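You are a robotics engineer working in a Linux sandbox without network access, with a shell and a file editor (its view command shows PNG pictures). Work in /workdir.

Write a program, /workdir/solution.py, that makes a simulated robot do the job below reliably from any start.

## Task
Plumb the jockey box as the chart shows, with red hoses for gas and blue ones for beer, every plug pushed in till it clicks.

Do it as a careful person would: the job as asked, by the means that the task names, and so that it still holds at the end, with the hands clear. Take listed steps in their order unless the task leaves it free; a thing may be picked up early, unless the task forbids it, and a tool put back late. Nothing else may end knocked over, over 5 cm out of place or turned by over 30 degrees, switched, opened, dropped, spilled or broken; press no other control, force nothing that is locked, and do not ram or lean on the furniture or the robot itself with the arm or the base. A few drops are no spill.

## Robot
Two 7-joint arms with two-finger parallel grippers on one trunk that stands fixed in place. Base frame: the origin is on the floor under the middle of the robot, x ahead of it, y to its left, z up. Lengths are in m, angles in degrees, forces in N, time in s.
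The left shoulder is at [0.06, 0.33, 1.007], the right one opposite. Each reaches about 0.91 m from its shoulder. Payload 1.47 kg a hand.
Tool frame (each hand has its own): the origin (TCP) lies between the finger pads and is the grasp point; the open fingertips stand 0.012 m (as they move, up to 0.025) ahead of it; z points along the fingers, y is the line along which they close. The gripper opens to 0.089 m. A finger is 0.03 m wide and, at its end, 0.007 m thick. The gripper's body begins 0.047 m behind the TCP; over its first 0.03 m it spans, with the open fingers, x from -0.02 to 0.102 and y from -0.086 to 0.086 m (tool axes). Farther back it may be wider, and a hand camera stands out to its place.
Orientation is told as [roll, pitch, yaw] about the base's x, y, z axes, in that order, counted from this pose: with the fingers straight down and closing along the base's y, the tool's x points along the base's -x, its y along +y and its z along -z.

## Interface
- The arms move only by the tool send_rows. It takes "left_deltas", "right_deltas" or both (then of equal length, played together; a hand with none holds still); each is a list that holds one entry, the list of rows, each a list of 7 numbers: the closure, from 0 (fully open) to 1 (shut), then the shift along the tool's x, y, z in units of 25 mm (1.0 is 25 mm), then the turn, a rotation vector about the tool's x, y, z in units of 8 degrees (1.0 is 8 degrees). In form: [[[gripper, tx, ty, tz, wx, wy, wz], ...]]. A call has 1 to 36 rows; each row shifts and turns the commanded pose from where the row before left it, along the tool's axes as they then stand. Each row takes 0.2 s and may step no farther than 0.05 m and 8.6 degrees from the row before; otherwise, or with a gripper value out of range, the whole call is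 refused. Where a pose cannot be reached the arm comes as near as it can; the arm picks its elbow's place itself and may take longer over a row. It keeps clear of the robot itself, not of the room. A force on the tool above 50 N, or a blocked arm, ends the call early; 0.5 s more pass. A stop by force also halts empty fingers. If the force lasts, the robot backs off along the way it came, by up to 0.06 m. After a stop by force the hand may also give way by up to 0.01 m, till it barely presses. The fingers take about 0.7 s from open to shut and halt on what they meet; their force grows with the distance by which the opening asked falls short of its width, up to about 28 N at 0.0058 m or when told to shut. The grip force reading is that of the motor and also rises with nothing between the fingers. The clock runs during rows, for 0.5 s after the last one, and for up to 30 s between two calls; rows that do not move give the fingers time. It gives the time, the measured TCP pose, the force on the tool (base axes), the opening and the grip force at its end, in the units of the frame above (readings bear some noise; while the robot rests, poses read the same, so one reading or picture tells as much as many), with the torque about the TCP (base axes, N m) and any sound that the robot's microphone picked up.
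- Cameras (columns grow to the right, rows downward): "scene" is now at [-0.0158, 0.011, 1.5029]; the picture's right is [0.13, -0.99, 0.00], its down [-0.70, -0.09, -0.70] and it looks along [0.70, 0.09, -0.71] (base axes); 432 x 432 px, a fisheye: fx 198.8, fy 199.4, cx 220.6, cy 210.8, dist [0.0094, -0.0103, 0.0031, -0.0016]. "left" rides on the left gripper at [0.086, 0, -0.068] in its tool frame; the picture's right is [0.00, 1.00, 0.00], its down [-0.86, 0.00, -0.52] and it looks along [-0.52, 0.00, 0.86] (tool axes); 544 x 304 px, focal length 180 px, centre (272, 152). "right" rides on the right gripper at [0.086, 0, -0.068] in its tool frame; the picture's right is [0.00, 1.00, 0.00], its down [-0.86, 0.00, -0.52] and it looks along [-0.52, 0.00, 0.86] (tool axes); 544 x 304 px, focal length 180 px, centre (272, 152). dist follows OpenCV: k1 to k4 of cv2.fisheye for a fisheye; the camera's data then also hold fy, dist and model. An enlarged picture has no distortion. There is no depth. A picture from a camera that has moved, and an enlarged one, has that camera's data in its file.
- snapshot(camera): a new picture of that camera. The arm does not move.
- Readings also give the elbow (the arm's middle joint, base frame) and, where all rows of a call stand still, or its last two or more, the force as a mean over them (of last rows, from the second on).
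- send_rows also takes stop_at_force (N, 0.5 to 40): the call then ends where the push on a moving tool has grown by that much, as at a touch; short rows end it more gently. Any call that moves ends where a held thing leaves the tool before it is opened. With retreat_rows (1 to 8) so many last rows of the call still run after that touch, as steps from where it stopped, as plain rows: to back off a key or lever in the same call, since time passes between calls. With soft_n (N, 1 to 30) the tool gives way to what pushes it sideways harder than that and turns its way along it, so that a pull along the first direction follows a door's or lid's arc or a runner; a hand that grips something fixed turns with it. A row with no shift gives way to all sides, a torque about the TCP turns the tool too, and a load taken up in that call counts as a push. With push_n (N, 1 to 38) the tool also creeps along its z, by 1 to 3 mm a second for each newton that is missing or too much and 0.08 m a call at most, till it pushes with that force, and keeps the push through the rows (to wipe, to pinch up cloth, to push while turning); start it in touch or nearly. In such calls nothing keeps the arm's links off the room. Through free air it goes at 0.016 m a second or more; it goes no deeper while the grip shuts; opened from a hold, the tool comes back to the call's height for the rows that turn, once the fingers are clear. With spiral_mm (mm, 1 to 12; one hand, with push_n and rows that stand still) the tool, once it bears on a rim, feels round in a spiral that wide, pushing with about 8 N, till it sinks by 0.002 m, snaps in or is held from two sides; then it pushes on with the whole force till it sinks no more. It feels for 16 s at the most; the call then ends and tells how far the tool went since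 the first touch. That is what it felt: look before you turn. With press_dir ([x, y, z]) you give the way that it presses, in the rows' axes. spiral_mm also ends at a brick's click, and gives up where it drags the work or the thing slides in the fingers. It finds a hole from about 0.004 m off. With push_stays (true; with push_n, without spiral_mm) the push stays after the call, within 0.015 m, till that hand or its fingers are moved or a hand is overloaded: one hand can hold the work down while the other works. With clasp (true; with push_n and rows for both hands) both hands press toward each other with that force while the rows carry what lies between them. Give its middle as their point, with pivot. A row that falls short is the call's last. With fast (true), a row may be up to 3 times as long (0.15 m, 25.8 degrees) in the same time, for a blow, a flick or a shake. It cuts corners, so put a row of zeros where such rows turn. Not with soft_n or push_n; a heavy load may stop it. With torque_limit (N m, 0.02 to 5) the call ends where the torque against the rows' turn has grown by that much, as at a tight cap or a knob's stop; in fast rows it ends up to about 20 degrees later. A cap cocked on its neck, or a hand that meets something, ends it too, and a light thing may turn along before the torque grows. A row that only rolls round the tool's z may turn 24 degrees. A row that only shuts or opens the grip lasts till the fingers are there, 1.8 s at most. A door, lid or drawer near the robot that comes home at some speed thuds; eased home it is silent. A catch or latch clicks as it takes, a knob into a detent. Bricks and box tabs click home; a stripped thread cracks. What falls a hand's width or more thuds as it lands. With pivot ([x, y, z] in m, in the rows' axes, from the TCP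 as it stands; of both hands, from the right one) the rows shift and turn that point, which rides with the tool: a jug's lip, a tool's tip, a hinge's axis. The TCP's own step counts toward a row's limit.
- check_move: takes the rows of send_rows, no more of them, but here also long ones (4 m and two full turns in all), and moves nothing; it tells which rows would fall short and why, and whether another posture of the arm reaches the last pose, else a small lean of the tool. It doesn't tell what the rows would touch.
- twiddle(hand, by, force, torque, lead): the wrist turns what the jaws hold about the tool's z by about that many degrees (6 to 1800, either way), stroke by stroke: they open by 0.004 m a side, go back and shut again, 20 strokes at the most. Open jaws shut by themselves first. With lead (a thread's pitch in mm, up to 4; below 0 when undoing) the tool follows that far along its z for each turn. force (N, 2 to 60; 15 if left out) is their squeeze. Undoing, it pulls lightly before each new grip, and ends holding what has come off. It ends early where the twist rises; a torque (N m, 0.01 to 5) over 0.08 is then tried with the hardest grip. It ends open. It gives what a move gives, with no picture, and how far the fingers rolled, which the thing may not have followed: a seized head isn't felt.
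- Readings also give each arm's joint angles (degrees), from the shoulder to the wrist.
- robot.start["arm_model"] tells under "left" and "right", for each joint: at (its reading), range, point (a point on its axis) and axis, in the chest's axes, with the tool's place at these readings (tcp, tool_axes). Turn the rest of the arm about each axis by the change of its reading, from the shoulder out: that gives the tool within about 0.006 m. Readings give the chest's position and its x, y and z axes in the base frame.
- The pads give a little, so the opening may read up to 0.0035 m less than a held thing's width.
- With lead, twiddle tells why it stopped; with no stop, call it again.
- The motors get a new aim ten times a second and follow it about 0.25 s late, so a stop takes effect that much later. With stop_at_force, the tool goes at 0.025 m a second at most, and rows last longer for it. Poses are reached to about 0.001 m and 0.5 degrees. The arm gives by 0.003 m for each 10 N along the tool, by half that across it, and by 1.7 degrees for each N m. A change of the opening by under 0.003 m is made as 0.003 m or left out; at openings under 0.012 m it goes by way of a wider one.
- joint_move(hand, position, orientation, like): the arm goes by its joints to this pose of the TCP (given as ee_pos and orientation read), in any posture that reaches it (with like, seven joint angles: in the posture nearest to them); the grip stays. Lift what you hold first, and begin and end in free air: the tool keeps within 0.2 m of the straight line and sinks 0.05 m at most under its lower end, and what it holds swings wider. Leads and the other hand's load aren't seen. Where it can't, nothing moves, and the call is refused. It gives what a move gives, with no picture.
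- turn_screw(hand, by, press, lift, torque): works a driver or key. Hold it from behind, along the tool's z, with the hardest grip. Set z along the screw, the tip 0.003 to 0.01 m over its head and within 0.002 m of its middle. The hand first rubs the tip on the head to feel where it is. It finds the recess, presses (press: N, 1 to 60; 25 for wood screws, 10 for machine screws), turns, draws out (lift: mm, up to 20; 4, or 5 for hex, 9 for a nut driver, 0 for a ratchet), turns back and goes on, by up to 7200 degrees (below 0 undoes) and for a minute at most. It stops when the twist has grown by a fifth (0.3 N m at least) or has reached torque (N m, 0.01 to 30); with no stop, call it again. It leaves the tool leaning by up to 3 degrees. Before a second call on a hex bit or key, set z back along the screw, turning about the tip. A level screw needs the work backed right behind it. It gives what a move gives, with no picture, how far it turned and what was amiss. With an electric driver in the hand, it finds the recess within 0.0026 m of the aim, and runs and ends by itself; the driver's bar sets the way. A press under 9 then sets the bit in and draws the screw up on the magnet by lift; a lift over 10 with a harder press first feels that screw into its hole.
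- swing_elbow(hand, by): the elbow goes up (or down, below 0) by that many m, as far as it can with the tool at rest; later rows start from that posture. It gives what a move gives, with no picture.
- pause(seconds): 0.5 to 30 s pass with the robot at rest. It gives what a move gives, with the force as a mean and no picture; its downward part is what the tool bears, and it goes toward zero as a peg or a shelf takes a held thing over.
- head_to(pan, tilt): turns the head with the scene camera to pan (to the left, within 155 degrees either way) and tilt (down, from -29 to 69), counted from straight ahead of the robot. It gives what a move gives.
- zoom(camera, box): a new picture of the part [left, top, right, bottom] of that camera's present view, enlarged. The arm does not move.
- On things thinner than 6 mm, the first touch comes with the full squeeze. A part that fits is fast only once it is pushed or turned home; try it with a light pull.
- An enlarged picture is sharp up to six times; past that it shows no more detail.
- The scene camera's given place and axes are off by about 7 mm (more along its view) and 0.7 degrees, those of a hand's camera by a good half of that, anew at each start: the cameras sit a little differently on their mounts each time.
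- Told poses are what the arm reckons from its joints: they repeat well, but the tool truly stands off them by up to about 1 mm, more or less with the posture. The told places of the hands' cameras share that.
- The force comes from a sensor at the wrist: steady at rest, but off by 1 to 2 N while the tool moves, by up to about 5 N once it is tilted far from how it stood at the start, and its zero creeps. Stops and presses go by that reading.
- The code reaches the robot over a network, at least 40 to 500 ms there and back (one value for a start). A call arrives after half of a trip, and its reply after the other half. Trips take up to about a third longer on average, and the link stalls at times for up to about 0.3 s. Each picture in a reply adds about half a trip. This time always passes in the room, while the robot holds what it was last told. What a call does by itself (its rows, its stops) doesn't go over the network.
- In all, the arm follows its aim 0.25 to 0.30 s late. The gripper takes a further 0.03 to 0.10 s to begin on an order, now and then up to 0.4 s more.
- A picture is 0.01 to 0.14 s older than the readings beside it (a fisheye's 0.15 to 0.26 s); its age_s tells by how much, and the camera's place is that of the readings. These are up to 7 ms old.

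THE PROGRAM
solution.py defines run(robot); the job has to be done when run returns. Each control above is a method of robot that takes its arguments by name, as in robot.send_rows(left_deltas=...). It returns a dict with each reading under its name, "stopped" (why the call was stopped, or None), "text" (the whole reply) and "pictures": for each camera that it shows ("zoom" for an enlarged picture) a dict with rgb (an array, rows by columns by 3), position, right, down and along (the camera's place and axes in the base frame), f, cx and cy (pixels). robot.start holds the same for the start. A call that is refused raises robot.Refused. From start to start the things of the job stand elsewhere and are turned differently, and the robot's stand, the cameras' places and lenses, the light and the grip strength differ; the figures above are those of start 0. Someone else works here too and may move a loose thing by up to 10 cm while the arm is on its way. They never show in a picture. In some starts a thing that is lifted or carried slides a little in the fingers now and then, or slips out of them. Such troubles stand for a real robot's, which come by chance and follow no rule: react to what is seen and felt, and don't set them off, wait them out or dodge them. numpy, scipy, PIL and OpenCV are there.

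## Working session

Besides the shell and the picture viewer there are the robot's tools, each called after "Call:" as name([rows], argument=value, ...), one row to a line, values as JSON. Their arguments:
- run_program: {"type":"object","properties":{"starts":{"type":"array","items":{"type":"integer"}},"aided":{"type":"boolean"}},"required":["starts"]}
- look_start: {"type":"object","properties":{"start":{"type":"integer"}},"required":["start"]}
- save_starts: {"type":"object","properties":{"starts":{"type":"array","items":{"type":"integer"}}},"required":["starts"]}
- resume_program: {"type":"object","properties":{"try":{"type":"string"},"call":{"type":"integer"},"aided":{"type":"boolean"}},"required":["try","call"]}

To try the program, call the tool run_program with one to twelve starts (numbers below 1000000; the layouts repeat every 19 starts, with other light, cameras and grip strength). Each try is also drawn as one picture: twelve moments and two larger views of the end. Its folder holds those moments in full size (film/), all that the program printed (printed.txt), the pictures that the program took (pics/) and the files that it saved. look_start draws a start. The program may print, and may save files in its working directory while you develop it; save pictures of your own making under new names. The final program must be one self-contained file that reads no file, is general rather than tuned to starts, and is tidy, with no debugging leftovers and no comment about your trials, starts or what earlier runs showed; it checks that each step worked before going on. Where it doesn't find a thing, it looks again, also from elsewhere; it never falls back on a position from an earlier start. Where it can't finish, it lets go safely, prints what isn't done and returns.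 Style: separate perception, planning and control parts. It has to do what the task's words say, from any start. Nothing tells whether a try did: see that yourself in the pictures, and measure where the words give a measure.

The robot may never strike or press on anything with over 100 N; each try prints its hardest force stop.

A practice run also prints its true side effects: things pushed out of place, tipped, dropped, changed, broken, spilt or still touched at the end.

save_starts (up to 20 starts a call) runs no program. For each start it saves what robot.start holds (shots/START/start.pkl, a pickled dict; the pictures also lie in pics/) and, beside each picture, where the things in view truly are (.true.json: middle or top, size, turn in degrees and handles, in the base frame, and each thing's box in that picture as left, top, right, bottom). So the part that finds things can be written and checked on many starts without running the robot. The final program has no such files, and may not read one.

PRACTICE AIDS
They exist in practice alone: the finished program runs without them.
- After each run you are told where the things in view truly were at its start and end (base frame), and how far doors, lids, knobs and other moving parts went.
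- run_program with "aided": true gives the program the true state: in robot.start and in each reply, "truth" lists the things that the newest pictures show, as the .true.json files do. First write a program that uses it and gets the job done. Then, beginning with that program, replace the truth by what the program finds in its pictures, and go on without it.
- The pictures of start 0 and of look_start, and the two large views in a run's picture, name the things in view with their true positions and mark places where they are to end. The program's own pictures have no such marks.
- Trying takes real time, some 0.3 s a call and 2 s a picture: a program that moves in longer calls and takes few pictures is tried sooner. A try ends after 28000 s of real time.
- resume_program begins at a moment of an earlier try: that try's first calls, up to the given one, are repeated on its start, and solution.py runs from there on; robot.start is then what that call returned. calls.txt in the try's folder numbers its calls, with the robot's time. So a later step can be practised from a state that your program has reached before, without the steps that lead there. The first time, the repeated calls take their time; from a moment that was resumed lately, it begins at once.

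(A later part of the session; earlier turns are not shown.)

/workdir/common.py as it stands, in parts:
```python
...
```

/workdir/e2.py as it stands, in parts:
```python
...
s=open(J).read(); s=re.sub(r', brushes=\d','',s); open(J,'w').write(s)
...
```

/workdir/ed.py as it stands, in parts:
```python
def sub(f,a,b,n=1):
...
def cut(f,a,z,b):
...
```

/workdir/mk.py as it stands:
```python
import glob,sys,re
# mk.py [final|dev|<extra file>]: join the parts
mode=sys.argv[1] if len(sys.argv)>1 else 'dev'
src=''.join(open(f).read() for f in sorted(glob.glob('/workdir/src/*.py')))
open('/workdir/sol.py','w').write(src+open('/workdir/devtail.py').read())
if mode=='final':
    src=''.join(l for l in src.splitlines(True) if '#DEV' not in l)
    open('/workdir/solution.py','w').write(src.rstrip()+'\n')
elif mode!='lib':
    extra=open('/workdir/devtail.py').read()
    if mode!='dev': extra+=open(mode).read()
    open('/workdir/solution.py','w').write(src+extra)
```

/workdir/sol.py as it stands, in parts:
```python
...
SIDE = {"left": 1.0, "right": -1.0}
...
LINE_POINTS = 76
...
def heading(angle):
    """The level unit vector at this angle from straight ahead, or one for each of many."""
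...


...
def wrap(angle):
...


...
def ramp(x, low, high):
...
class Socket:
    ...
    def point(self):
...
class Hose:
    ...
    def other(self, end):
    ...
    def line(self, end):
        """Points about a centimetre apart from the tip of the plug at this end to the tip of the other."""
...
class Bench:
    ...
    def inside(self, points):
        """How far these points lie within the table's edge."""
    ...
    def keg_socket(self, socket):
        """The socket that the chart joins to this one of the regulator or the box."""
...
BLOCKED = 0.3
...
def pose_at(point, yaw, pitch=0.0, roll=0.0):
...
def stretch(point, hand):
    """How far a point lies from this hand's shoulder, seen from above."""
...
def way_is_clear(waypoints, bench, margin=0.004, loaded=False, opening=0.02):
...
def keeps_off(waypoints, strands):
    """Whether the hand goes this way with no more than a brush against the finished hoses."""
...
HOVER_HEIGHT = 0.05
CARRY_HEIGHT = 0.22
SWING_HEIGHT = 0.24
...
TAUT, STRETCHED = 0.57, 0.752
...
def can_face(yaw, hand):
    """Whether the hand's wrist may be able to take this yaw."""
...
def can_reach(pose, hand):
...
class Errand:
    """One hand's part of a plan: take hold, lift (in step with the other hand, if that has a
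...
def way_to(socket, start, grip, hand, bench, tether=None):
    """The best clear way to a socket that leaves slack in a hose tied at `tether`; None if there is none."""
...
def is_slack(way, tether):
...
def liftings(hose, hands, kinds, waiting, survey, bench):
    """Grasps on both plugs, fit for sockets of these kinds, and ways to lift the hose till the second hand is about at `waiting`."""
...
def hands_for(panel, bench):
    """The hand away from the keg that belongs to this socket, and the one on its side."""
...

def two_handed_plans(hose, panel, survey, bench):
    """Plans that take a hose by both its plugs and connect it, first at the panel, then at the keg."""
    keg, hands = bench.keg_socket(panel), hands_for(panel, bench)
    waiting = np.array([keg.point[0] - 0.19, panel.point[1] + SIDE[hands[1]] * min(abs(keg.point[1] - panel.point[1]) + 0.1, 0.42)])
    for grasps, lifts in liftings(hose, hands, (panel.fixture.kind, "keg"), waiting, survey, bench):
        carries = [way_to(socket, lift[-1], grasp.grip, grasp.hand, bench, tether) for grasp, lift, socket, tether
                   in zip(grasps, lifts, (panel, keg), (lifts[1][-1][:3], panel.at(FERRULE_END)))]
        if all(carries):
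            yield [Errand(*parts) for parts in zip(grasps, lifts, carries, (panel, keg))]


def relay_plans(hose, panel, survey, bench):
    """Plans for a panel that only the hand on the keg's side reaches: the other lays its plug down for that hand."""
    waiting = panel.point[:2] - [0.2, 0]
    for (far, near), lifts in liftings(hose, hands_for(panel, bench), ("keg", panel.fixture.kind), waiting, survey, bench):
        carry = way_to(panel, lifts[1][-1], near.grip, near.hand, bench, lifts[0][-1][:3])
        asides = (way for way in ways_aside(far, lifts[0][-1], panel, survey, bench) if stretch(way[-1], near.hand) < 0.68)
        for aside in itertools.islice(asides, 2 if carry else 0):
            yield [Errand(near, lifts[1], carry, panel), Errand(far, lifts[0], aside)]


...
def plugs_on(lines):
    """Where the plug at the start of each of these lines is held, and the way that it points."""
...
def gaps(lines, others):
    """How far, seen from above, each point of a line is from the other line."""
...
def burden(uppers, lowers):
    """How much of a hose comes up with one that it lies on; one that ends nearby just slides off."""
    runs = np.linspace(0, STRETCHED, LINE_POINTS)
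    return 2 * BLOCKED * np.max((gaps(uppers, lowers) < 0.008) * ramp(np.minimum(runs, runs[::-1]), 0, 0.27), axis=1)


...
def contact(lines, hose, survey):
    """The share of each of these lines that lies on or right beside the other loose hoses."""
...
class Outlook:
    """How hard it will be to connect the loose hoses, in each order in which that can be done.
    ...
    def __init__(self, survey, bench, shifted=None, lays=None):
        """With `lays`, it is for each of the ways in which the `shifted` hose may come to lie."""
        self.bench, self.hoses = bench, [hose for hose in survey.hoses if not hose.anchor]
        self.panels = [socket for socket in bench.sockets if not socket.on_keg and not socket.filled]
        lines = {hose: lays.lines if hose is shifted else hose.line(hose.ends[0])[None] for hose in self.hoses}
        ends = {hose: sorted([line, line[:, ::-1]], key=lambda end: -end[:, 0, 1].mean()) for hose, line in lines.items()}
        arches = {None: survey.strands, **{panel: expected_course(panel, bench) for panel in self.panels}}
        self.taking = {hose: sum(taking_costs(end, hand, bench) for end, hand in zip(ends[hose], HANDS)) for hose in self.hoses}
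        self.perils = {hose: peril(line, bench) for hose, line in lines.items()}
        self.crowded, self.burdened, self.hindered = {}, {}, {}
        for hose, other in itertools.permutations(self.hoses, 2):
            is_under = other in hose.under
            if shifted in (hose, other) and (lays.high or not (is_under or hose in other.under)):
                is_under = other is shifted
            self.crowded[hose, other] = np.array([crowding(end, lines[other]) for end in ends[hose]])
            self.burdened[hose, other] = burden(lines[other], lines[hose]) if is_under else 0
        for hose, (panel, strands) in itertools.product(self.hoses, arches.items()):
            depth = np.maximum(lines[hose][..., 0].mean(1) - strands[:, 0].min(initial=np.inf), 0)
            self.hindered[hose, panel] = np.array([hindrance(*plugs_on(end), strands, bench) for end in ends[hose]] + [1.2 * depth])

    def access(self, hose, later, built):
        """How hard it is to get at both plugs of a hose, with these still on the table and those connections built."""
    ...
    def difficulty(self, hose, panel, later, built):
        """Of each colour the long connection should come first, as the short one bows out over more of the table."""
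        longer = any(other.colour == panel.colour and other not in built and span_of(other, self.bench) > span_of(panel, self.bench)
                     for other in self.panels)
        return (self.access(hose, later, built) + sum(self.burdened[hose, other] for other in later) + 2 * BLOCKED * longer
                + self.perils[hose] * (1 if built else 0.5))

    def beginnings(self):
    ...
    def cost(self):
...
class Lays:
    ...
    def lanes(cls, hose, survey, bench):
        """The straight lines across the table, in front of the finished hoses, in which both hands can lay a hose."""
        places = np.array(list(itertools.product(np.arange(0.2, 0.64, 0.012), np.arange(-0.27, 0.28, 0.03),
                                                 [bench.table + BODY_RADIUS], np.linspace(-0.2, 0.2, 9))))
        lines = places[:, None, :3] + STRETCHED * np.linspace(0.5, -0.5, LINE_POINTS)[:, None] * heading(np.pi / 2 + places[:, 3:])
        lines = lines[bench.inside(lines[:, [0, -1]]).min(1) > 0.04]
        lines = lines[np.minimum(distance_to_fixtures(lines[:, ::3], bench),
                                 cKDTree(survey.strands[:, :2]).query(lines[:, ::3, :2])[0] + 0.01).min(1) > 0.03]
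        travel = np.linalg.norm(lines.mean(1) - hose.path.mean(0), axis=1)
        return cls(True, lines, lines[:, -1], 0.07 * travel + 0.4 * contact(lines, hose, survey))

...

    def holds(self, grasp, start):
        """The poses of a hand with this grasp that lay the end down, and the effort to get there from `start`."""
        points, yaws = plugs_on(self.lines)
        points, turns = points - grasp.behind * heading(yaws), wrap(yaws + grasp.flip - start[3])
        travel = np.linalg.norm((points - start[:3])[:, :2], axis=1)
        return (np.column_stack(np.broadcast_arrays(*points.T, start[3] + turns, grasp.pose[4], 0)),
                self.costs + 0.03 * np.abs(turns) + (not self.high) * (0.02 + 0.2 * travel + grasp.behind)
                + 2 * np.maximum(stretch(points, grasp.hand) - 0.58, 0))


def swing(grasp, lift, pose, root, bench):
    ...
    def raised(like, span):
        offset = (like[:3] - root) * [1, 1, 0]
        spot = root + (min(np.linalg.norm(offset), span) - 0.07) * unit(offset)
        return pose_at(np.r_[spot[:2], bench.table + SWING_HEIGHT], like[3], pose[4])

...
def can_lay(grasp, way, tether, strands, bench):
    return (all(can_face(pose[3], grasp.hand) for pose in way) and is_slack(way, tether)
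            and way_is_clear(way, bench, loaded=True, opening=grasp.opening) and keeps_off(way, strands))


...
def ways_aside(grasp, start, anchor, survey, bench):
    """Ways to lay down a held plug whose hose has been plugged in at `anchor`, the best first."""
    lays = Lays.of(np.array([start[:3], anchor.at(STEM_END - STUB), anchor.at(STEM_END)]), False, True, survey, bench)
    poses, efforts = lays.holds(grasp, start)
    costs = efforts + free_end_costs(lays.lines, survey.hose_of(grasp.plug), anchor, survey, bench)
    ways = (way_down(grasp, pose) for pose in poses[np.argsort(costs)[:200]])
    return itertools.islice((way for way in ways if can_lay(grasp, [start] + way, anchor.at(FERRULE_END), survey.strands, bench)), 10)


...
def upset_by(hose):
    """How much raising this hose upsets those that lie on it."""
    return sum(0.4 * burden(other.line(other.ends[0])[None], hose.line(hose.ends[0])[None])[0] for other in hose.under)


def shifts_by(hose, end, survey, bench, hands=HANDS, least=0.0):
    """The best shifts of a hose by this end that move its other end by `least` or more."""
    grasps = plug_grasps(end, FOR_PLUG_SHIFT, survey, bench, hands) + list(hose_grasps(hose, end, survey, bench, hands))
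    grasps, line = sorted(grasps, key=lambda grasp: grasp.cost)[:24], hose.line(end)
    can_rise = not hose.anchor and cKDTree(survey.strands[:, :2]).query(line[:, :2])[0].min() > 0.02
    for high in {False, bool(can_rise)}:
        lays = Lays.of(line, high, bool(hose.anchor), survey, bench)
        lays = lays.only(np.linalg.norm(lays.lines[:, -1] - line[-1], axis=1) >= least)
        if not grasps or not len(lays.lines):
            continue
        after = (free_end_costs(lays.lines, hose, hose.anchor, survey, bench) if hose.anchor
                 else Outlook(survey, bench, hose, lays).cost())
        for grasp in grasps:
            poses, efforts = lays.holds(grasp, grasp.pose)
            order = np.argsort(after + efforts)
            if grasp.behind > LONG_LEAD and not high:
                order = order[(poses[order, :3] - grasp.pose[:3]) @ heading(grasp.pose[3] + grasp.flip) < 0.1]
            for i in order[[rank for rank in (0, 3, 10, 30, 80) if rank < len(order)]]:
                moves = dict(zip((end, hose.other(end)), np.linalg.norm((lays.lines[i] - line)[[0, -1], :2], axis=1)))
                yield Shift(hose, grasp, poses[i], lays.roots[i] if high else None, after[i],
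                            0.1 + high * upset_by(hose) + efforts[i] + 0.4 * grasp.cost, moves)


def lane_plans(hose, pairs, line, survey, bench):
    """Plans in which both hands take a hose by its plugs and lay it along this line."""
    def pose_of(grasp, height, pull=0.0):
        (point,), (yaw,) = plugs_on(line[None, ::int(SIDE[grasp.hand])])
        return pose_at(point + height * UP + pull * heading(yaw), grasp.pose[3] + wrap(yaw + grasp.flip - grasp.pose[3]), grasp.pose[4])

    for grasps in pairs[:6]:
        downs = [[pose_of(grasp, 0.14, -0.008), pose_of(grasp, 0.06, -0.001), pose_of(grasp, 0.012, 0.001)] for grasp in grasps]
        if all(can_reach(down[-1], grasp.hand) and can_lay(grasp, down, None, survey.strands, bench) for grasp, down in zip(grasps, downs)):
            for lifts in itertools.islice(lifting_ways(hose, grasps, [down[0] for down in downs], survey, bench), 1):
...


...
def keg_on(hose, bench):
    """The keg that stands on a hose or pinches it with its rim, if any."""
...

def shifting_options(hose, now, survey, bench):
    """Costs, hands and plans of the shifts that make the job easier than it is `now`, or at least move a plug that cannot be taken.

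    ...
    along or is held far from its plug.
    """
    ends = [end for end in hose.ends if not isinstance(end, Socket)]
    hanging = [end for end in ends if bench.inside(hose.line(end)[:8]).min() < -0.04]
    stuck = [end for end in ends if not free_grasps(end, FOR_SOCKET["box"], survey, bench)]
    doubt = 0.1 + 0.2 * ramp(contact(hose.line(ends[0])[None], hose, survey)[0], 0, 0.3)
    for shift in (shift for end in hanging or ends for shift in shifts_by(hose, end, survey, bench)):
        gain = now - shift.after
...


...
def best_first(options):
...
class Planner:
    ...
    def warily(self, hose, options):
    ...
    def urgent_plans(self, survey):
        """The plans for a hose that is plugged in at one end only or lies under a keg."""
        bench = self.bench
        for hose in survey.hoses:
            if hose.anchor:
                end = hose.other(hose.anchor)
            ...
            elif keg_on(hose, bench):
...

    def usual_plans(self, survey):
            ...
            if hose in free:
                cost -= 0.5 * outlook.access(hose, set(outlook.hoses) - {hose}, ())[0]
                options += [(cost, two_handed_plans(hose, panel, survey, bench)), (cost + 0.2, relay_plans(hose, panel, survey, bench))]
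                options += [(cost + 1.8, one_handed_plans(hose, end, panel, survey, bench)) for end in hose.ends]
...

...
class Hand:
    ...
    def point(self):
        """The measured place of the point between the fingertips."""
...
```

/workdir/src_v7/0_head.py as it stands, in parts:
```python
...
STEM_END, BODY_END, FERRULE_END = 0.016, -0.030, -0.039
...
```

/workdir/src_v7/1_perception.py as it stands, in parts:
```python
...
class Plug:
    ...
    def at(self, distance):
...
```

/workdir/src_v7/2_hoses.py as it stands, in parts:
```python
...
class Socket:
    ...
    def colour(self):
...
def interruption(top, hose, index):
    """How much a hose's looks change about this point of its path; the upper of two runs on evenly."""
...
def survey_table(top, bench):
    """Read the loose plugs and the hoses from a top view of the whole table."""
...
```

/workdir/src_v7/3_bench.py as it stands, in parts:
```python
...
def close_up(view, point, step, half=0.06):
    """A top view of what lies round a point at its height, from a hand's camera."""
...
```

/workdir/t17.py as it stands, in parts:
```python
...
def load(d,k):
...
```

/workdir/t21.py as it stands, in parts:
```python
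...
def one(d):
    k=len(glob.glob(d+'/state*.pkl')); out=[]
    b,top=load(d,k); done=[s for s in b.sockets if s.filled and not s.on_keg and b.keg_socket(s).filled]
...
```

View /workdir/v/sc.png

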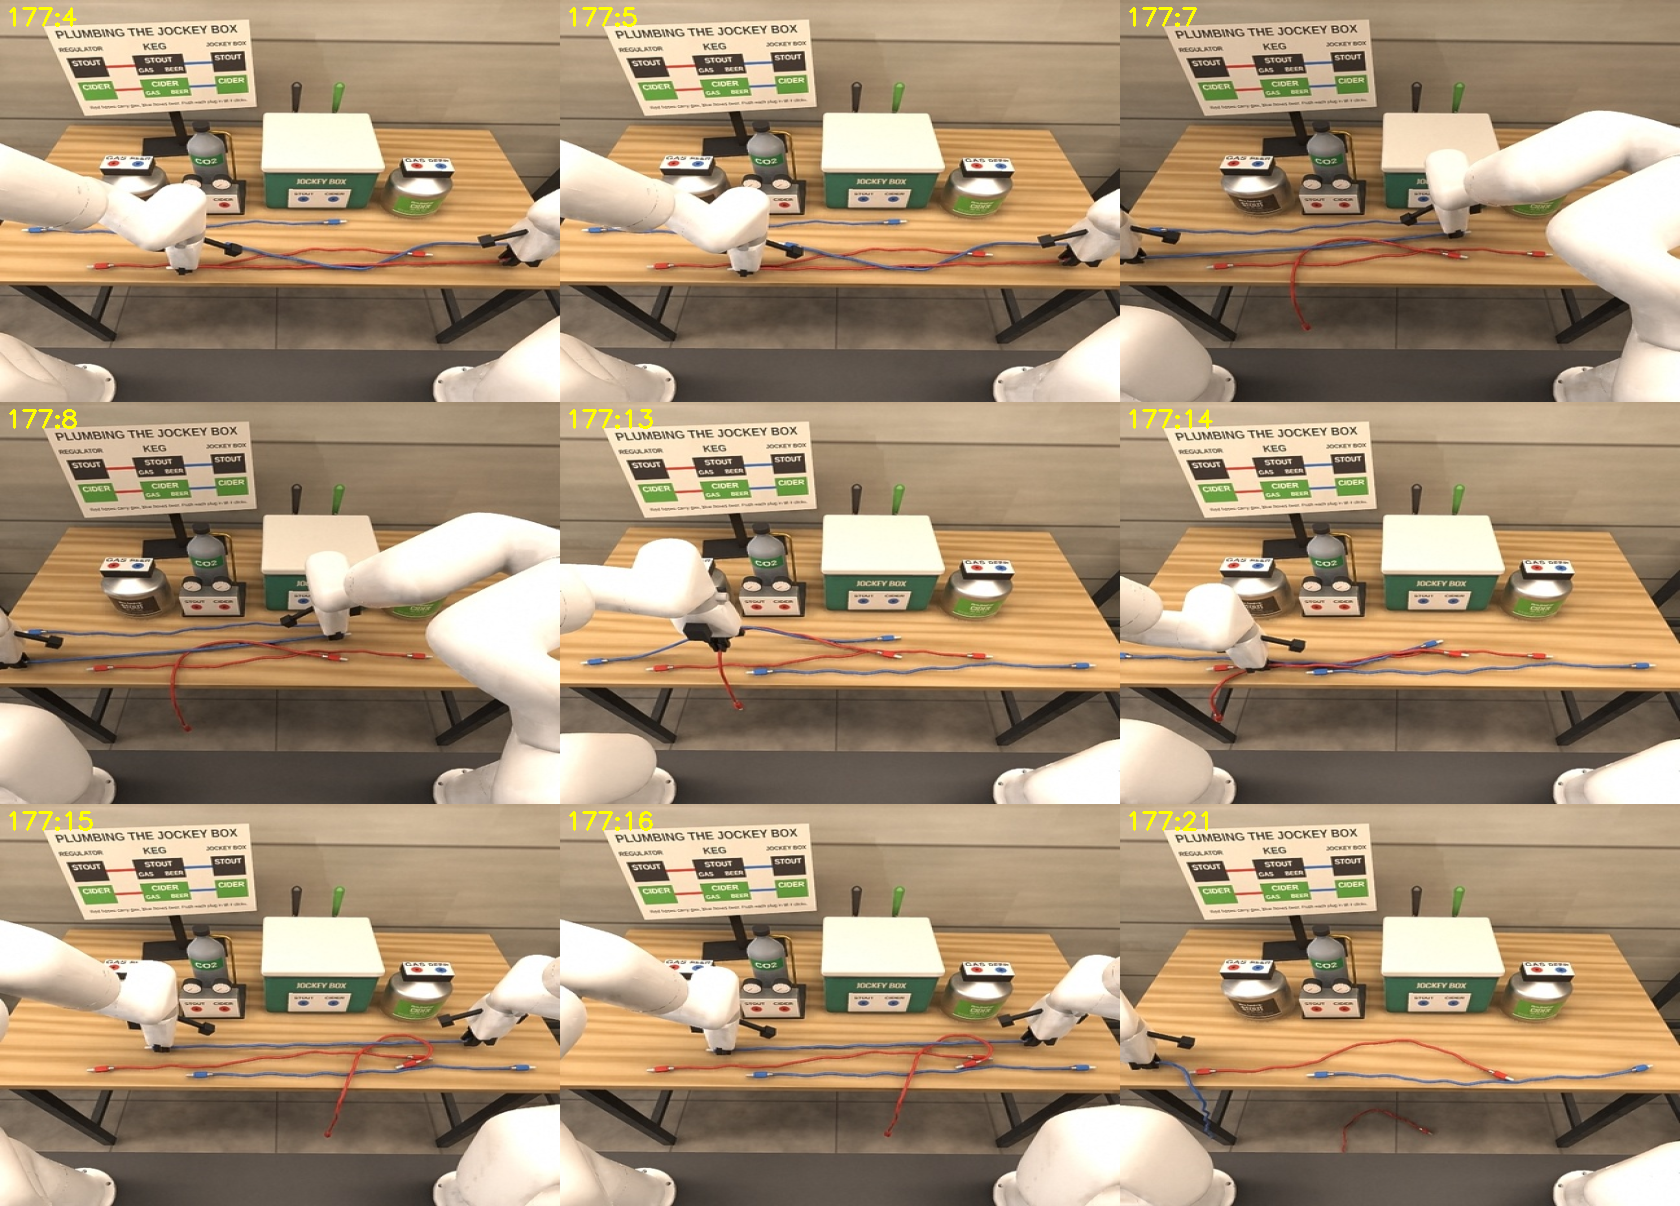

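```bash
cd /workdir && grep -E "^SURVEY [2346] " runs/036_start177/log.txt; python - <<'E'
import cv2,numpy as np
a=cv2.imread('runs/036_start177/top03.png')[440:680,600:1500]
b=cv2.imread('runs/036_start177/top02.png')[380:660,350:1400]
a=cv2.resize(a,None,fx=1.85,fy=1.85,interpolation=cv2.INTER_CUBIC); b=cv2.resize(b,(a.shape[1],int(b.shape[0]*a.shape[1]/b.shape[1])),interpolation=cv2.INTER_CUBIC)
cv2.imwrite('v/a.png',np.vstack([b,a]))
E
```

```text
SURVEY 2 call 118 {} ['r P(0.45,-0.32,-95,0.99)-P(0.40,0.38,97,0.99) 0.647 u0', 'r P(0.47,0.40,98,0.99)-P(0.56,-0.30,-83,0.99) 0.647 u1', 'b P(0.57,-0.15,-84,0.98)-P(0.53,0.56,93,0.97) 0.647 u0', 'b P(0.51,0.24,89,0.97)-P(0.47,-0.47,-93,0.97) 0.648 u0']
SURVEY 3 call 178 {} ['r P(0.40,0.38,98,0.99)-P(0.45,-0.32,-97,0.92) 0.645 u1', 'r P(0.38,0.20,96,0.99)-P(0.42,-0.51,-87,0.99) 0.647 u1', 'b P(0.57,-0.15,-85,0.98)-P(0.53,0.56,93,0.97) 0.647 u0', 'b P(0.48,0.12,74,0.97)-P(0.49,-0.56,-92,0.97) 0.642 u1']
SURVEY 4 call 233 {} ['r P(0.44,-0.14,-109,0.99)-none 0.568 u1', 'r P(0.40,0.38,100,1.00)-P(0.45,-0.32,-95,0.99) 0.646 u1', 'b P(0.57,-0.15,-85,0.98)-P(0.53,0.56,93,0.97) 0.647 u0', 'b P(0.52,-0.15,-82,0.98)-P(0.41,0.55,96,0.97) 0.640 u1']
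SURVEY 6 call 325 {} ['r P(0.40,0.38,101,0.99)-P(0.45,-0.32,-94,0.99) 0.646 u1', 'r P(0.45,-0.12,-84,0.97)-none 0.426 u2', 'b P(0.42,-0.54,-87,0.97)-P(0.38,0.17,95,0.85) 0.647 u0', 'b P(0.48,-0.06,-59,0.98)-P(0.44,0.61,85,0.96) 0.637 u1']
```

View /workdir/v/a.png

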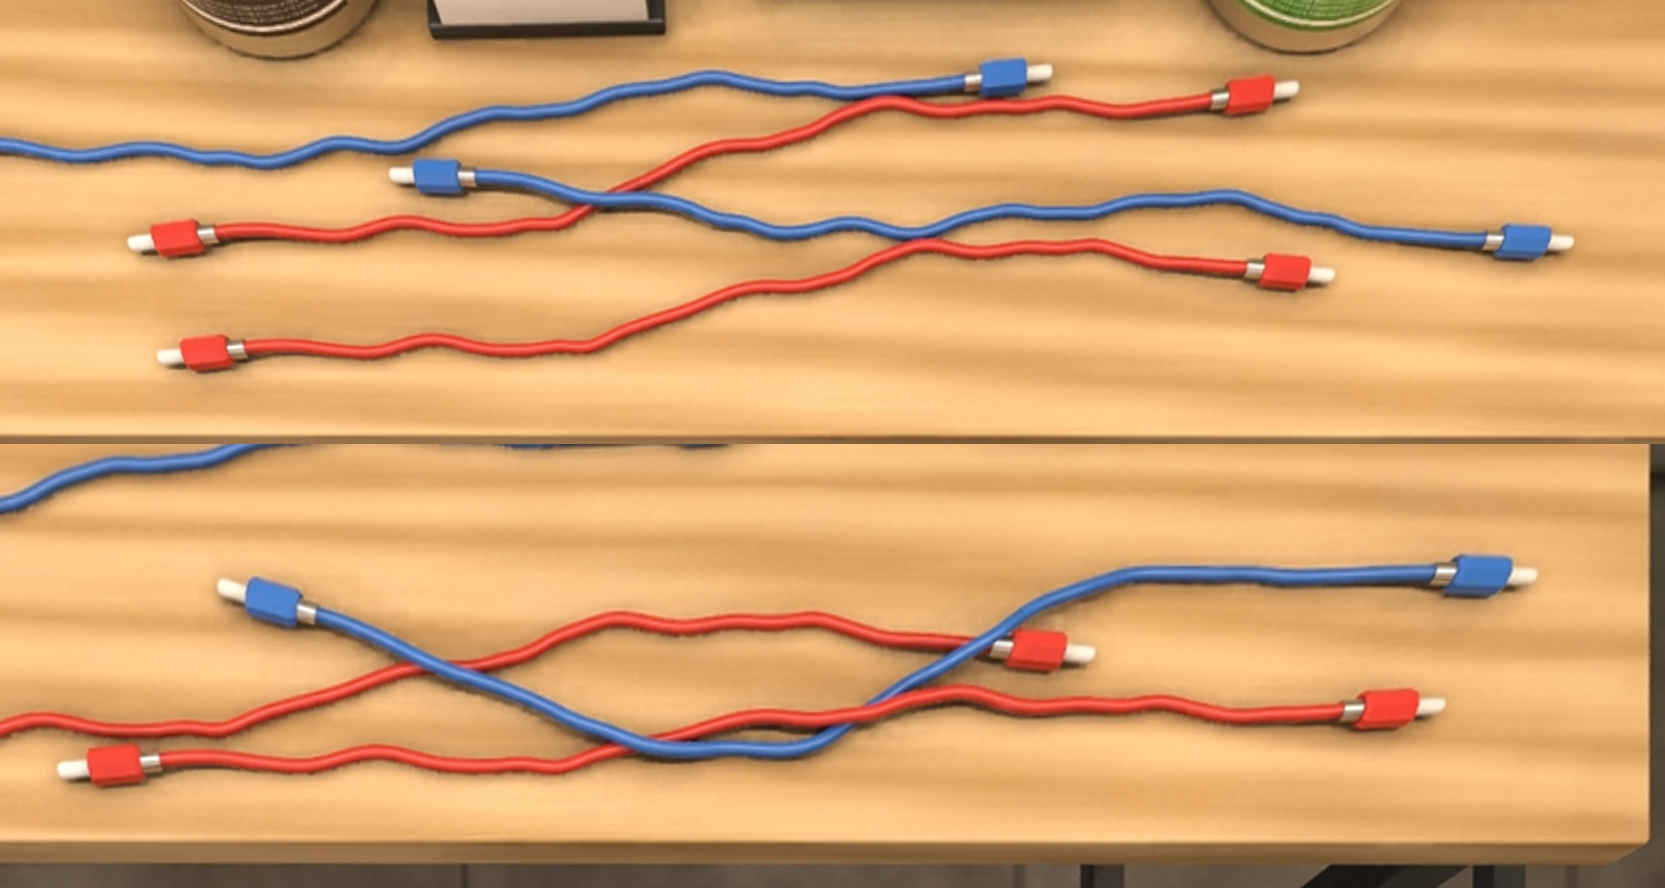

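```bash
cd /workdir && cat ed.py && cat t16.py && cat > t35.py <<'E'
from t17 import *
import sys
# hoses that run through another's plug
out=[];seen=set()
for d in sorted(glob.glob('runs/03[056]_*')+glob.glob('runs/02[78]_*')):
    for k in range(1,len(glob.glob(d+'/state*.pkl'))+1):
        try: b,top=load(d,k)
        except Exception as e: continue
        if sum(s.filled for s in b.sockets)>=6: continue
        sv=survey_table(top,b)
        for h,o in itertools.permutations(sv.hoses,2):
            for e in o.ends:
                if not isinstance(e,Plug): continue
                ax=np.array([e.at(r) for r in np.arange(FERRULE_END,STEM_END,0.002)])
                dd,nn=cKDTree(ax[:,:2]).query(h.path[:,:2]); i=dd.argmin()
                key=(d,)+tuple(np.round(e.face[:2],2))
                if dd[i]<0.009 and key not in seen:
                    seen.add(key)
                    v=close_up(top,h.path[i],0.0005,0.05).rgb[:,:,::-1].copy()
                    cv2.putText(v,f'{d[-3:]}:{k} {h.colour[0]} d{dd[i]*1000:.0f} r{nn[i]*2-39}',(2,14),0,0.45,(0,0,0),1)
                    cv2.putText(v,f'i{interruption(top,h,i):.2f} u{int(o in h.under)}{int(h in o.under)}',(2,190),0,0.5,(0,0,0),2)
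                    out.append(v[:200,:200])
    print(d,len(out),flush=True)
while len(out)%8: out.append(out[0]*0)
cv2.imwrite('v/a.png',np.vstack([np.hstack(out[i:i+8]) for i in range(0,len(out),8)]))
E
python mk.py lib; timeout 560 python t35.py | tail -3
```

```text
def sub(f,a,b,n=1):
    s=open(f).read(); assert s.count(a)==n,(f,a,s.count(a)); open(f,'w').write(s.replace(a,b))
def cut(f,a,z,b):
    s=open(f).read(); i=s.index(a); j=s.index(z,i) if z else len(s); open(f,'w').write(s[:i]+b+s[j:])
H,P,O,B,M,L,C,J=['/workdir/src/'+n for n in ('0_head.py','1_perception.py','2_hoses.py','3_bench.py','4_model.py','5_plans.py','6_control.py','7_job.py')]
from common import *
import sys,re
# play the planner through with its own hose model plus noise
SEED=int(os.environ.get('SEED',0)); RNG=np.random.default_rng(SEED)
def follow(h,e):
    g=e.grasp; end=g.plug or min(h.ends,key=lambda x:abs(arc_lengths(h.path_from(x))[np.linalg.norm(h.path_from(x)-g.pose[:3],axis=1).argmin()]+0.02+h.hidden(x)-g.behind))
    line=h.line(end); goal=e.carry[-1]; ax=heading(goal[3]+g.flip); high=len(e.carry)>2
    tip=np.r_[goal[:2],0.7485]+(0.035+g.behind)*ax+[RNG.normal(0,0.002+0.2*g.behind),0,0]
    length=arc_lengths(line)[-1]; reach=min(0.33+np.linalg.norm(tip-line[0])+high,length); root=points_along(line,reach); span=np.linalg.norm(tip-root)
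    runs=np.linspace(0,0.752 if high else length,76)
    pts=np.where((runs<span)[:,None],tip+runs[:,None]*unit(root-tip),points_along(line,reach+runs-span))
    pts[:,0]+=np.linspace(0,1,76)*RNG.normal(0,0.002+0.05*np.linalg.norm(pts[-1]-line[-1])); pts=resampled(pts,0.002)
    def plug(p,q):
        ax=unit((p-q)*[1,1,0]); return Plug(h.colour,np.r_[p[:2],0.7485]-STEM_END*ax,ax,0.99)
    return Hose(h.colour,(plug(pts[0],pts[25]),plug(pts[-1],pts[-26])),pts[28:-28]*[1,1,0]+[0,0,0.744]),high
def redo(sv,hs,strands):
    return Survey([e for h in hs for e in h.ends if e],hs,strands,np.vstack([strands]+[h.spots*[1,1,0]+[dx,0,0.744] for h in hs for dx in (-0.004,0,0.004)]))
def play(k,top,b,sv):
    out=[]; n=0; T=0; ims=[]; PL=Planner(b); P=None
    for it in range(16):
        if not sv.hoses: break
        t0=time.time(); P=next(PL.plans(sv,P),None); T=max(T,time.time()-t0)
        pickle.dump((b,sv),open(f'/tmp/st{k}_{it}.pkl','wb'))
        im=top.rgb[:,:,::-1]//3+150
        for h in sv.hoses: cv2.polylines(im,[np.round(top.project(h.path)).astype(np.int32)],False,(0,0,255) if h.colour=='red' else (255,0,0),5); [cv2.circle(im,tuple(np.round(top.project(e.at(-0.015))).astype(int)),12,(0,0,0),-1) for e in h.ends if e]
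        for p in sv.strands: cv2.circle(im,tuple(np.round(top.project([p[0],p[1],b.table])).astype(int)),3,(0,120,0),-1)
        ims.append(cv2.resize(im[150:900,150:1550],(336,180),interpolation=cv2.INTER_AREA))
        if P is None: out.append('NONE'); break
        out.append(f'<{Outlook(sv,b).cost()[0]:.1f}>') if 'v' in sys.argv else 0
        g=P[0].grasp; h=min((x for x in sv.hoses if x.colour==g.colour),key=lambda x:np.linalg.norm((x.spots-g.pose[:3])[:,:2],axis=1).min())
        rest=[x for x in sv.hoses if x is not h]; over=[x for x in rest if h in x.under]
        for x in rest: x.under.discard(h)
        if len(P)==2 and not P[0].socket:
            a,c=[e.carry[-1] for e in P]; out.append(f"{{{g.colour[0]}({g.pose[0]:.2f},{g.pose[1]:.2f})={a[0]:.2f},{a[1]:.2f}/{c[0]:.2f}"+(f" u{len(h.under)}" if h.under else '')+"}".replace('0.','.'))
            u=unit((a-c)[:3]*[1,1,0]); pts=resampled(np.array([a[:3]+0.035*u,c[:3]-0.035*u]),0.002); pts[:,0]+=RNG.normal(0,0.008)*np.sin(np.linspace(0,np.pi,len(pts)))**2
            new=Hose(h.colour,tuple(Plug(h.colour,np.r_[p[:2],0.7485]-STEM_END*ax,ax,0.99) for p,ax in ((pts[0],u),(pts[-1],-u))),pts[28:-28]*[1,1,0]+[0,0,0.744])
            for x in rest:
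                if crossings(new.path,x.path): x.under.add(new)
            sv=redo(sv,rest+[new],sv.strands); continue
        if len(P)==2 and not P[1].socket: out.append('RELAY '+plan_text(P)); break
        if len(P)==2:
            for e in P: e.socket.filled=True
            out.append(f"[{P[0].socket.fixture.kind[:3]}-{P[0].socket.drink[0]} x{h.path[:,0].mean():.2f}"+(f" u{len(h.under)}" if h.under else '')+"]"); n=0
            sv=redo(sv,rest,np.vstack([sv.strands,expected_course(P[0].socket,b)]))
        elif P[0].socket: out.append('ONE '+plan_text(P)); break
        else:
            out.append(re.sub(r' o\d\d|,-?\d+(?=[ ,)])','',plan_text(P)).replace('0.','.').replace(' -> ','>')); n+=1
            new,high=follow(h,P[0])
            for x in rest:
                if crossings(new.path,x.path):
                    if x in h.under and not high: new.under.add(x)
                    else: x.under.add(new)
            sv=redo(sv,rest+[new],sv.strands)
    print(k,f'{T:.0f}s',' '.join(out),flush=True); pickle.dump(ims,open(f'/tmp/play{k}.pkl','wb'))
if not os.path.exists('/tmp/lay.pkl') or 'new' in sys.argv: pickle.dump(list(layouts()),open('/tmp/lay.pkl','wb'))
ks=[a for a in sys.argv[1:] if a.isdigit()]
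LAY=[l for l in pickle.load(open('/tmp/lay.pkl','rb')) if not ks or str(l[0]) in ks]
import multiprocessing as mp
with mp.Pool(2) as p: p.starmap(play,LAY,1)
runs/036_start182 105
runs/036_start186 108
runs/036_start189 108Traceback (most recent call last):
  File "/workdir/t35.py", line 25, in <module>
    cv2.imwrite('v/a.png',np.vstack([np.hstack(out[i:i+8]) for i in range(0,len(out),8)]))
                                     ~~~~~~~~~^^^^^^^^^^^^
    return _nx.concatenate(arrs, 1, dtype=dtype, casting=casting)
           ~~~~~~~~~~~~~~~^^^^^^^^^^^^^^^^^^^^^^^^^^^^^^^^^^^^^^^
ValueError: all the input array dimensions except for the concatenation axis must match exactly, but along dimension 0, the array at index 0 has size 200 and the array at index 1 has size 199
```

```bash
cd /workdir && sed -i 's/if dd\[i\]<0.009 and/if dd[i]<0.0045 and/; s/out.append(v\[:200,:200\])/out.append(cv2.resize(v,(200,200)))/' t35.py && cp sol.py /tmp/sol_v7.py && (timeout 900 python t35.py > /tmp/t35.out 2>&1 &) ; sleep 5; cat > e8.py <<'E'
from ed import *
# lifting a hose from under another
sub(L,'''    """How much of a hose comes up with one that it lies on; one that ends nearby just slides off."""
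    runs = np.linspace(0, STRETCHED, LINE_POINTS)
    return 2 * BLOCKED * np.max((gaps(uppers, lowers) < 0.008) * ramp(np.minimum(runs, runs[::-1]), 0, 0.27), axis=1)
''','''    """How much of a hose would come up with one that it lies on."""
    runs = np.linspace(0, STRETCHED, LINE_POINTS)
    return BLOCKED * np.max((gaps(uppers, lowers) < 0.008) * (1 + ramp(np.minimum(runs, runs[::-1]), 0, 0.27)), axis=1)
''')
sub(L,'''    """How much raising this hose upsets those that lie on it."""
    return sum(0.4 * burden(other.line(other.ends[0])[None], hose.line(hose.ends[0])[None])[0] for other in hose.under)
''','''    """The risk in raising this hose: those that lie on it may be wound round it or thrown off the table."""
    return sum(BLOCKED + 2 * burden(other.line(other.ends[0])[None], hose.line(hose.ends[0])[None])[0] for other in hose.under)
''')
sub(L,'''        return (self.access(hose, later, built) + sum(self.burdened[hose, other] for other in later) + 2 * BLOCKED * longer
                + self.perils[hose] * (1 if built else 0.5))
''','''        return (self.access(hose, later, built) * (1 + 0.5 * self.buried[hose]) + sum(self.burdened[hose, other] for other in later)
                + 2 * BLOCKED * longer + self.perils[hose] * (1 if built else 0.5))
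''')
sub(L,'''        for hose, (panel, strands) in itertools.product(self.hoses, arches.items()):
''','''        self.buried = {hose: sum(self.burdened[hose, other] for other in self.hoses if other is not hose) > 0 for hose in self.hoses}
        for hose, (panel, strands) in itertools.product(self.hoses, arches.items()):
''')
sub(L,'''                cost -= 0.5 * outlook.access(hose, set(outlook.hoses) - {hose}, ())[0]
''','''                cost += upset_by(hose) - 0.5 * outlook.access(hose, set(outlook.hoses) - {hose}, ())[0]
''')
sub(L,"0.07 * travel + 0.4 * contact(lines, hose, survey)","0.07 * travel + 0.8 * contact(lines, hose, survey)")
# the belly of a carried hose
sub(L,"CARRY_HEIGHT = 0.22","CARRY_HEIGHT = 0.24")
cut(L,'''def two_handed_plans(''','''def relay_plans(''','''def holding_up(start, others_way, panel, keg, hand, survey, bench):
    """Where a hand keeps a hose from sweeping the table while the other hand takes its end this way to a panel; None if nowhere."""
    for aside, height, back in itertools.product((0.45, 0.38, 0.3), (0.33, 0.27), (0.19, 0.25, 0.31)):
        pose = np.r_[keg.point[0] - back, panel.point[1] + SIDE[hand] * aside, bench.table + height, start[3:]]
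        if (can_reach(pose, hand) and max(np.linalg.norm((other - pose)[:3]) for other in others_way) < TAUT + 0.02
                and way_is_clear([start, pose], bench, loaded=True) and keeps_off([start, pose], survey.strands)):
            return pose
    return None


def two_handed_plans(hose, panel, survey, bench):
    """Plans that take a hose by both its plugs and connect it, first at the panel, then at the keg."""
    keg, hands = bench.keg_socket(panel), hands_for(panel, bench)
    waiting = np.array([keg.point[0] - 0.19, panel.point[1] + SIDE[hands[1]] * min(abs(keg.point[1] - panel.point[1]) + 0.1, 0.42)])
    for (first, second), lifts in liftings(hose, hands, (panel.fixture.kind, "keg"), waiting, survey, bench):
        to_panel = way_to(panel, lifts[0][-1], first.grip, first.hand, bench)
        held_up = holding_up(lifts[1][-1], to_panel, panel, keg, second.hand, survey, bench) if to_panel else None
        to_keg = held_up is not None and way_to(keg, held_up, second.grip, second.hand, bench, panel.at(FERRULE_END))
        if to_keg:
            yield [Errand(first, lifts[0] + to_panel[:1], to_panel[1:], panel), Errand(second, lifts[1] + [held_up], to_keg, keg)]


''')
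# reach
sub(L,"    return (all(can_face(pose[3], grasp.hand) for pose in way) and is_slack(way, tether)","    return (all(can_reach(pose, grasp.hand) for pose in way) and is_slack(way, tether)")
sub(L,"if all(can_reach(down[-1], grasp.hand) and can_lay(grasp, down, None, survey.strands, bench) for","if all(can_lay(grasp, down, None, survey.strands, bench) for")
# rescue
sub(L,"        return pose_at(np.r_[spot[:2], bench.table + SWING_HEIGHT], like[3], pose[4])","        return pose_at(np.r_[spot[:2], bench.table + max(SWING_HEIGHT, grasp.behind + 0.03)], like[3], pose[4])")
sub(L,'''            poses, efforts = lays.holds(grasp, grasp.pose)
''','''            poses, efforts = lays.holds(grasp, grasp.pose, bench)
''')
sub(L,"    poses, efforts = lays.holds(grasp, start)\n","    poses, efforts = lays.holds(grasp, start, bench)\n")
sub(L,'''    def holds(self, grasp, start):
        """The poses of a hand with this grasp that lay the end down, and the effort to get there from `start`."""
        points, yaws = plugs_on(self.lines)
        points, turns = points - grasp.behind * heading(yaws), wrap(yaws + grasp.flip - start[3])
''','''    def holds(self, grasp, start, bench):
        """The poses of a hand with this grasp that lay the end down, and the effort to get there from `start`.

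        The longer the end that dangles from the hand, the more room it needs from the table's edge.
        """
        plugs, yaws = plugs_on(self.lines)
        points, turns = plugs - grasp.behind * heading(yaws), wrap(yaws + grasp.flip - start[3])
        room = np.minimum(bench.inside(plugs), bench.inside(points))
''')
sub(L,'''                + 2 * np.maximum(stretch(points, grasp.hand) - 0.58, 0))''','''                + 2 * np.maximum(stretch(points, grasp.hand) - 0.58, 0) + 8 * np.maximum(0.04 + 0.5 * grasp.behind - room, 0))''')
sub(L,'''def shifting_options(hose, now, survey, bench):''','''def hanging_ends(hose, bench):
    """The ends of a hose that stick out over the table's edge."""
    return [end for end in hose.ends if not isinstance(end, Socket) and bench.inside(hose.line(end)[2:8]).min() < 0]


def shifting_options(hose, now, survey, bench):''')
sub(L,'''    hanging = [end for end in ends if bench.inside(hose.line(end)[:8]).min() < -0.04]
''','')
sub(L,"for end in hanging or ends for","for end in hanging_ends(hose, bench) or ends for")
sub(L,'''        """The plans for a hose that is plugged in at one end only or lies under a keg."""
        bench = self.bench
        for hose in survey.hoses:
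''','''        """The plans for a hose that hangs over the table's edge, is plugged in at one end only or lies under a keg."""
        bench = self.bench
        for hose in survey.hoses:
            if hanging_ends(hose, bench) and not hose.anchor and not keg_on(hose, bench):
                options = shifting_options(hose, Outlook(survey, bench).cost()[0], survey, bench)
                yield from itertools.islice(best_first(self.warily(hose, options)), 20)
        for hose in survey.hoses:
''')
E
python e8.py && sleep 200; cat /tmp/t35.out | tail -2
```

```text
runs/030_start133 21
runs/030_start134 22
```

```bash
cd /workdir && sleep 170; cat /tmp/t35.out | tail -2; pgrep -f t35.py
```

```text
runs/036_start172 43
runs/036_start174 43
8681
8682
```

View /workdir/v/a.png

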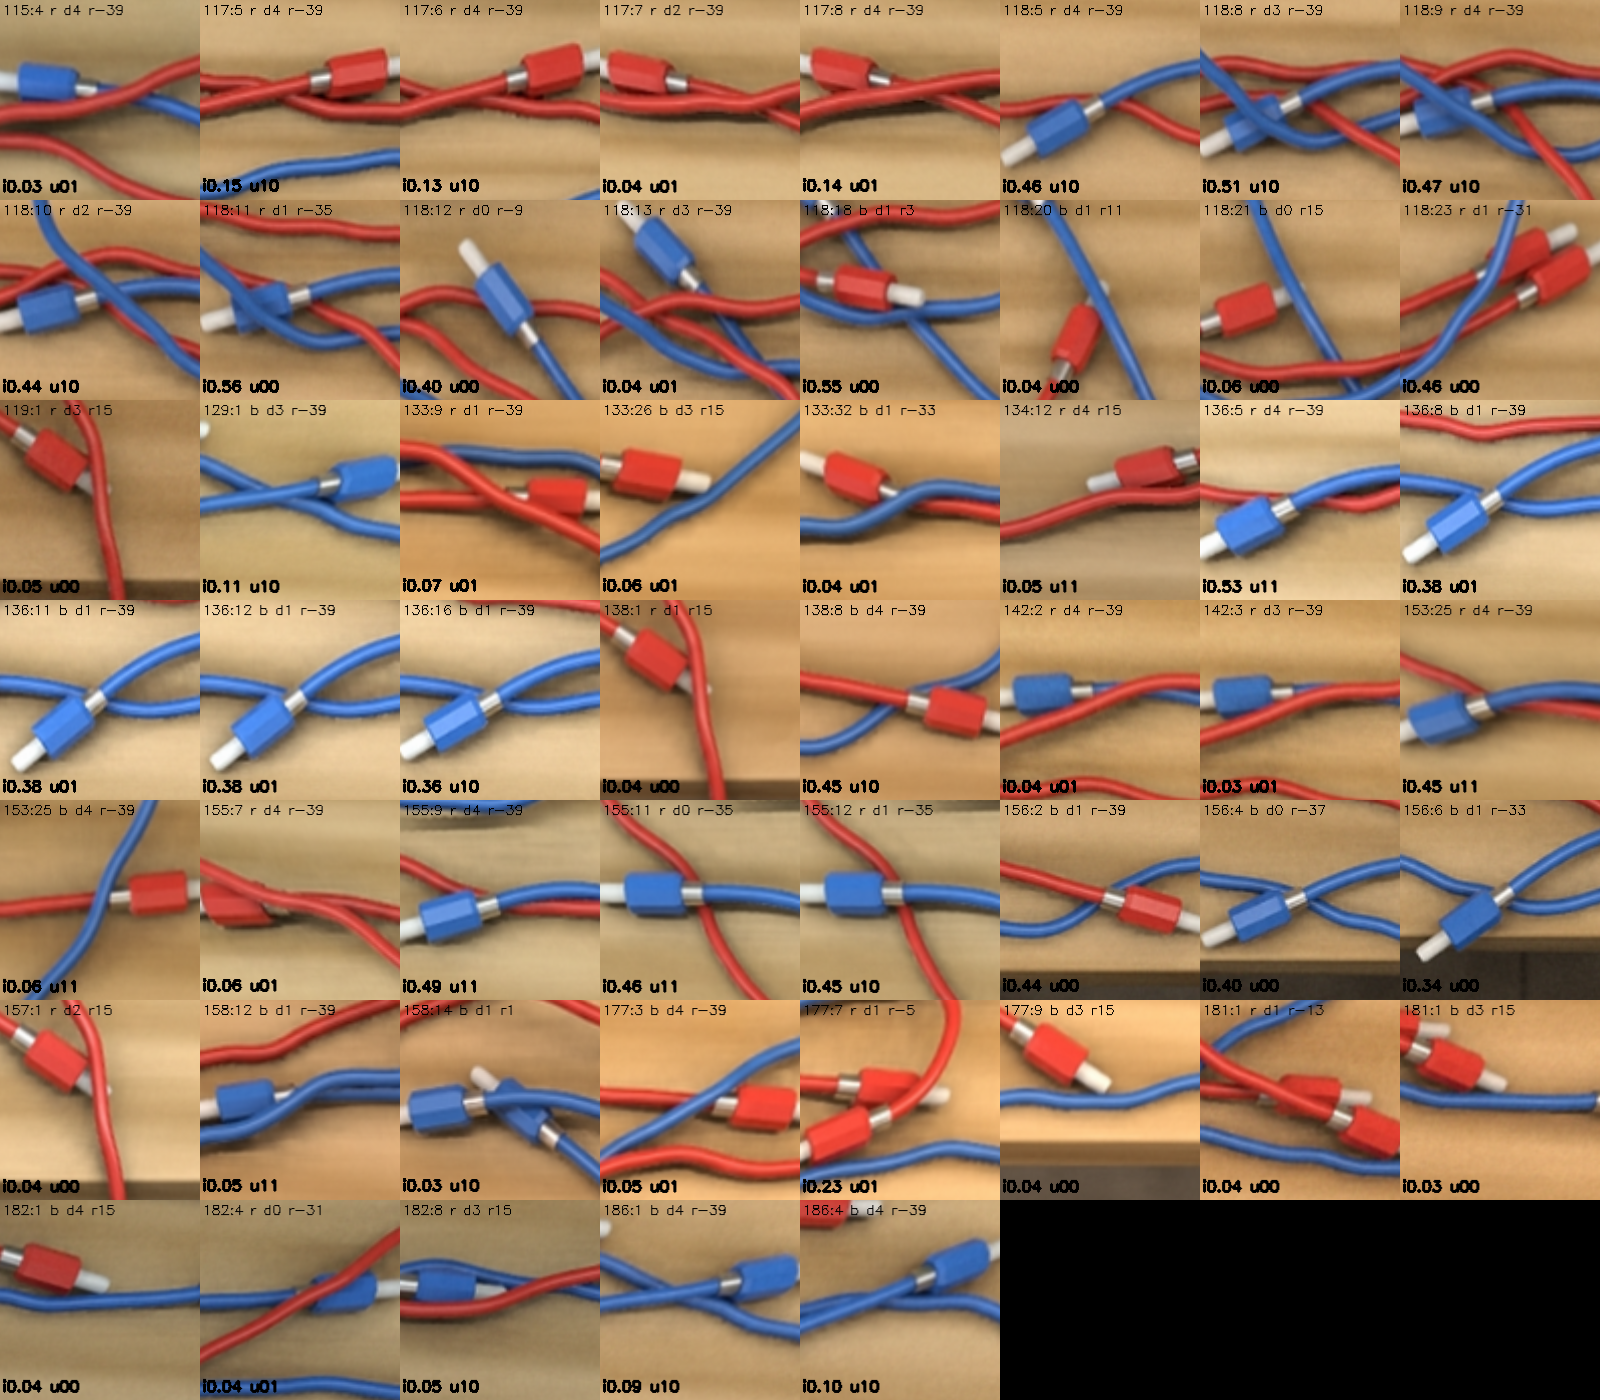

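```bash
cd /workdir; while pgrep -f "python t35.py" >/dev/null; do sleep 5; done; tail -2 /tmp/t35.out; ls -l v/a.png; grep -n "holding_up\|hanging_ends\|buried" src/5_plans.py
```

```text
runs/036_start186 53
runs/036_start189 53
-rw-r--r-- 1 agent agent 2368182 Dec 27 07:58 v/a.png
268:def holding_up(start, others_way, panel, keg, hand, survey, bench):
284:        held_up = holding_up(lifts[1][-1], to_panel, panel, keg, second.hand, survey, bench) if to_panel else None
392:        self.buried = {hose: sum(self.burdened[hose, other] for other in self.hoses if other is not hose) > 0 for hose in self.hoses}
406:        return (self.access(hose, later, built) * (1 + 0.5 * self.buried[hose]) + sum(self.burdened[hose, other] for other in later)
636:def hanging_ends(hose, bench):
650:    for shift in (shift for end in hanging_ends(hose, bench) or ends for shift in shifts_by(hose, end, survey, bench)):
696:            if hanging_ends(hose, bench) and not hose.anchor and not keg_on(hose, bench):
```

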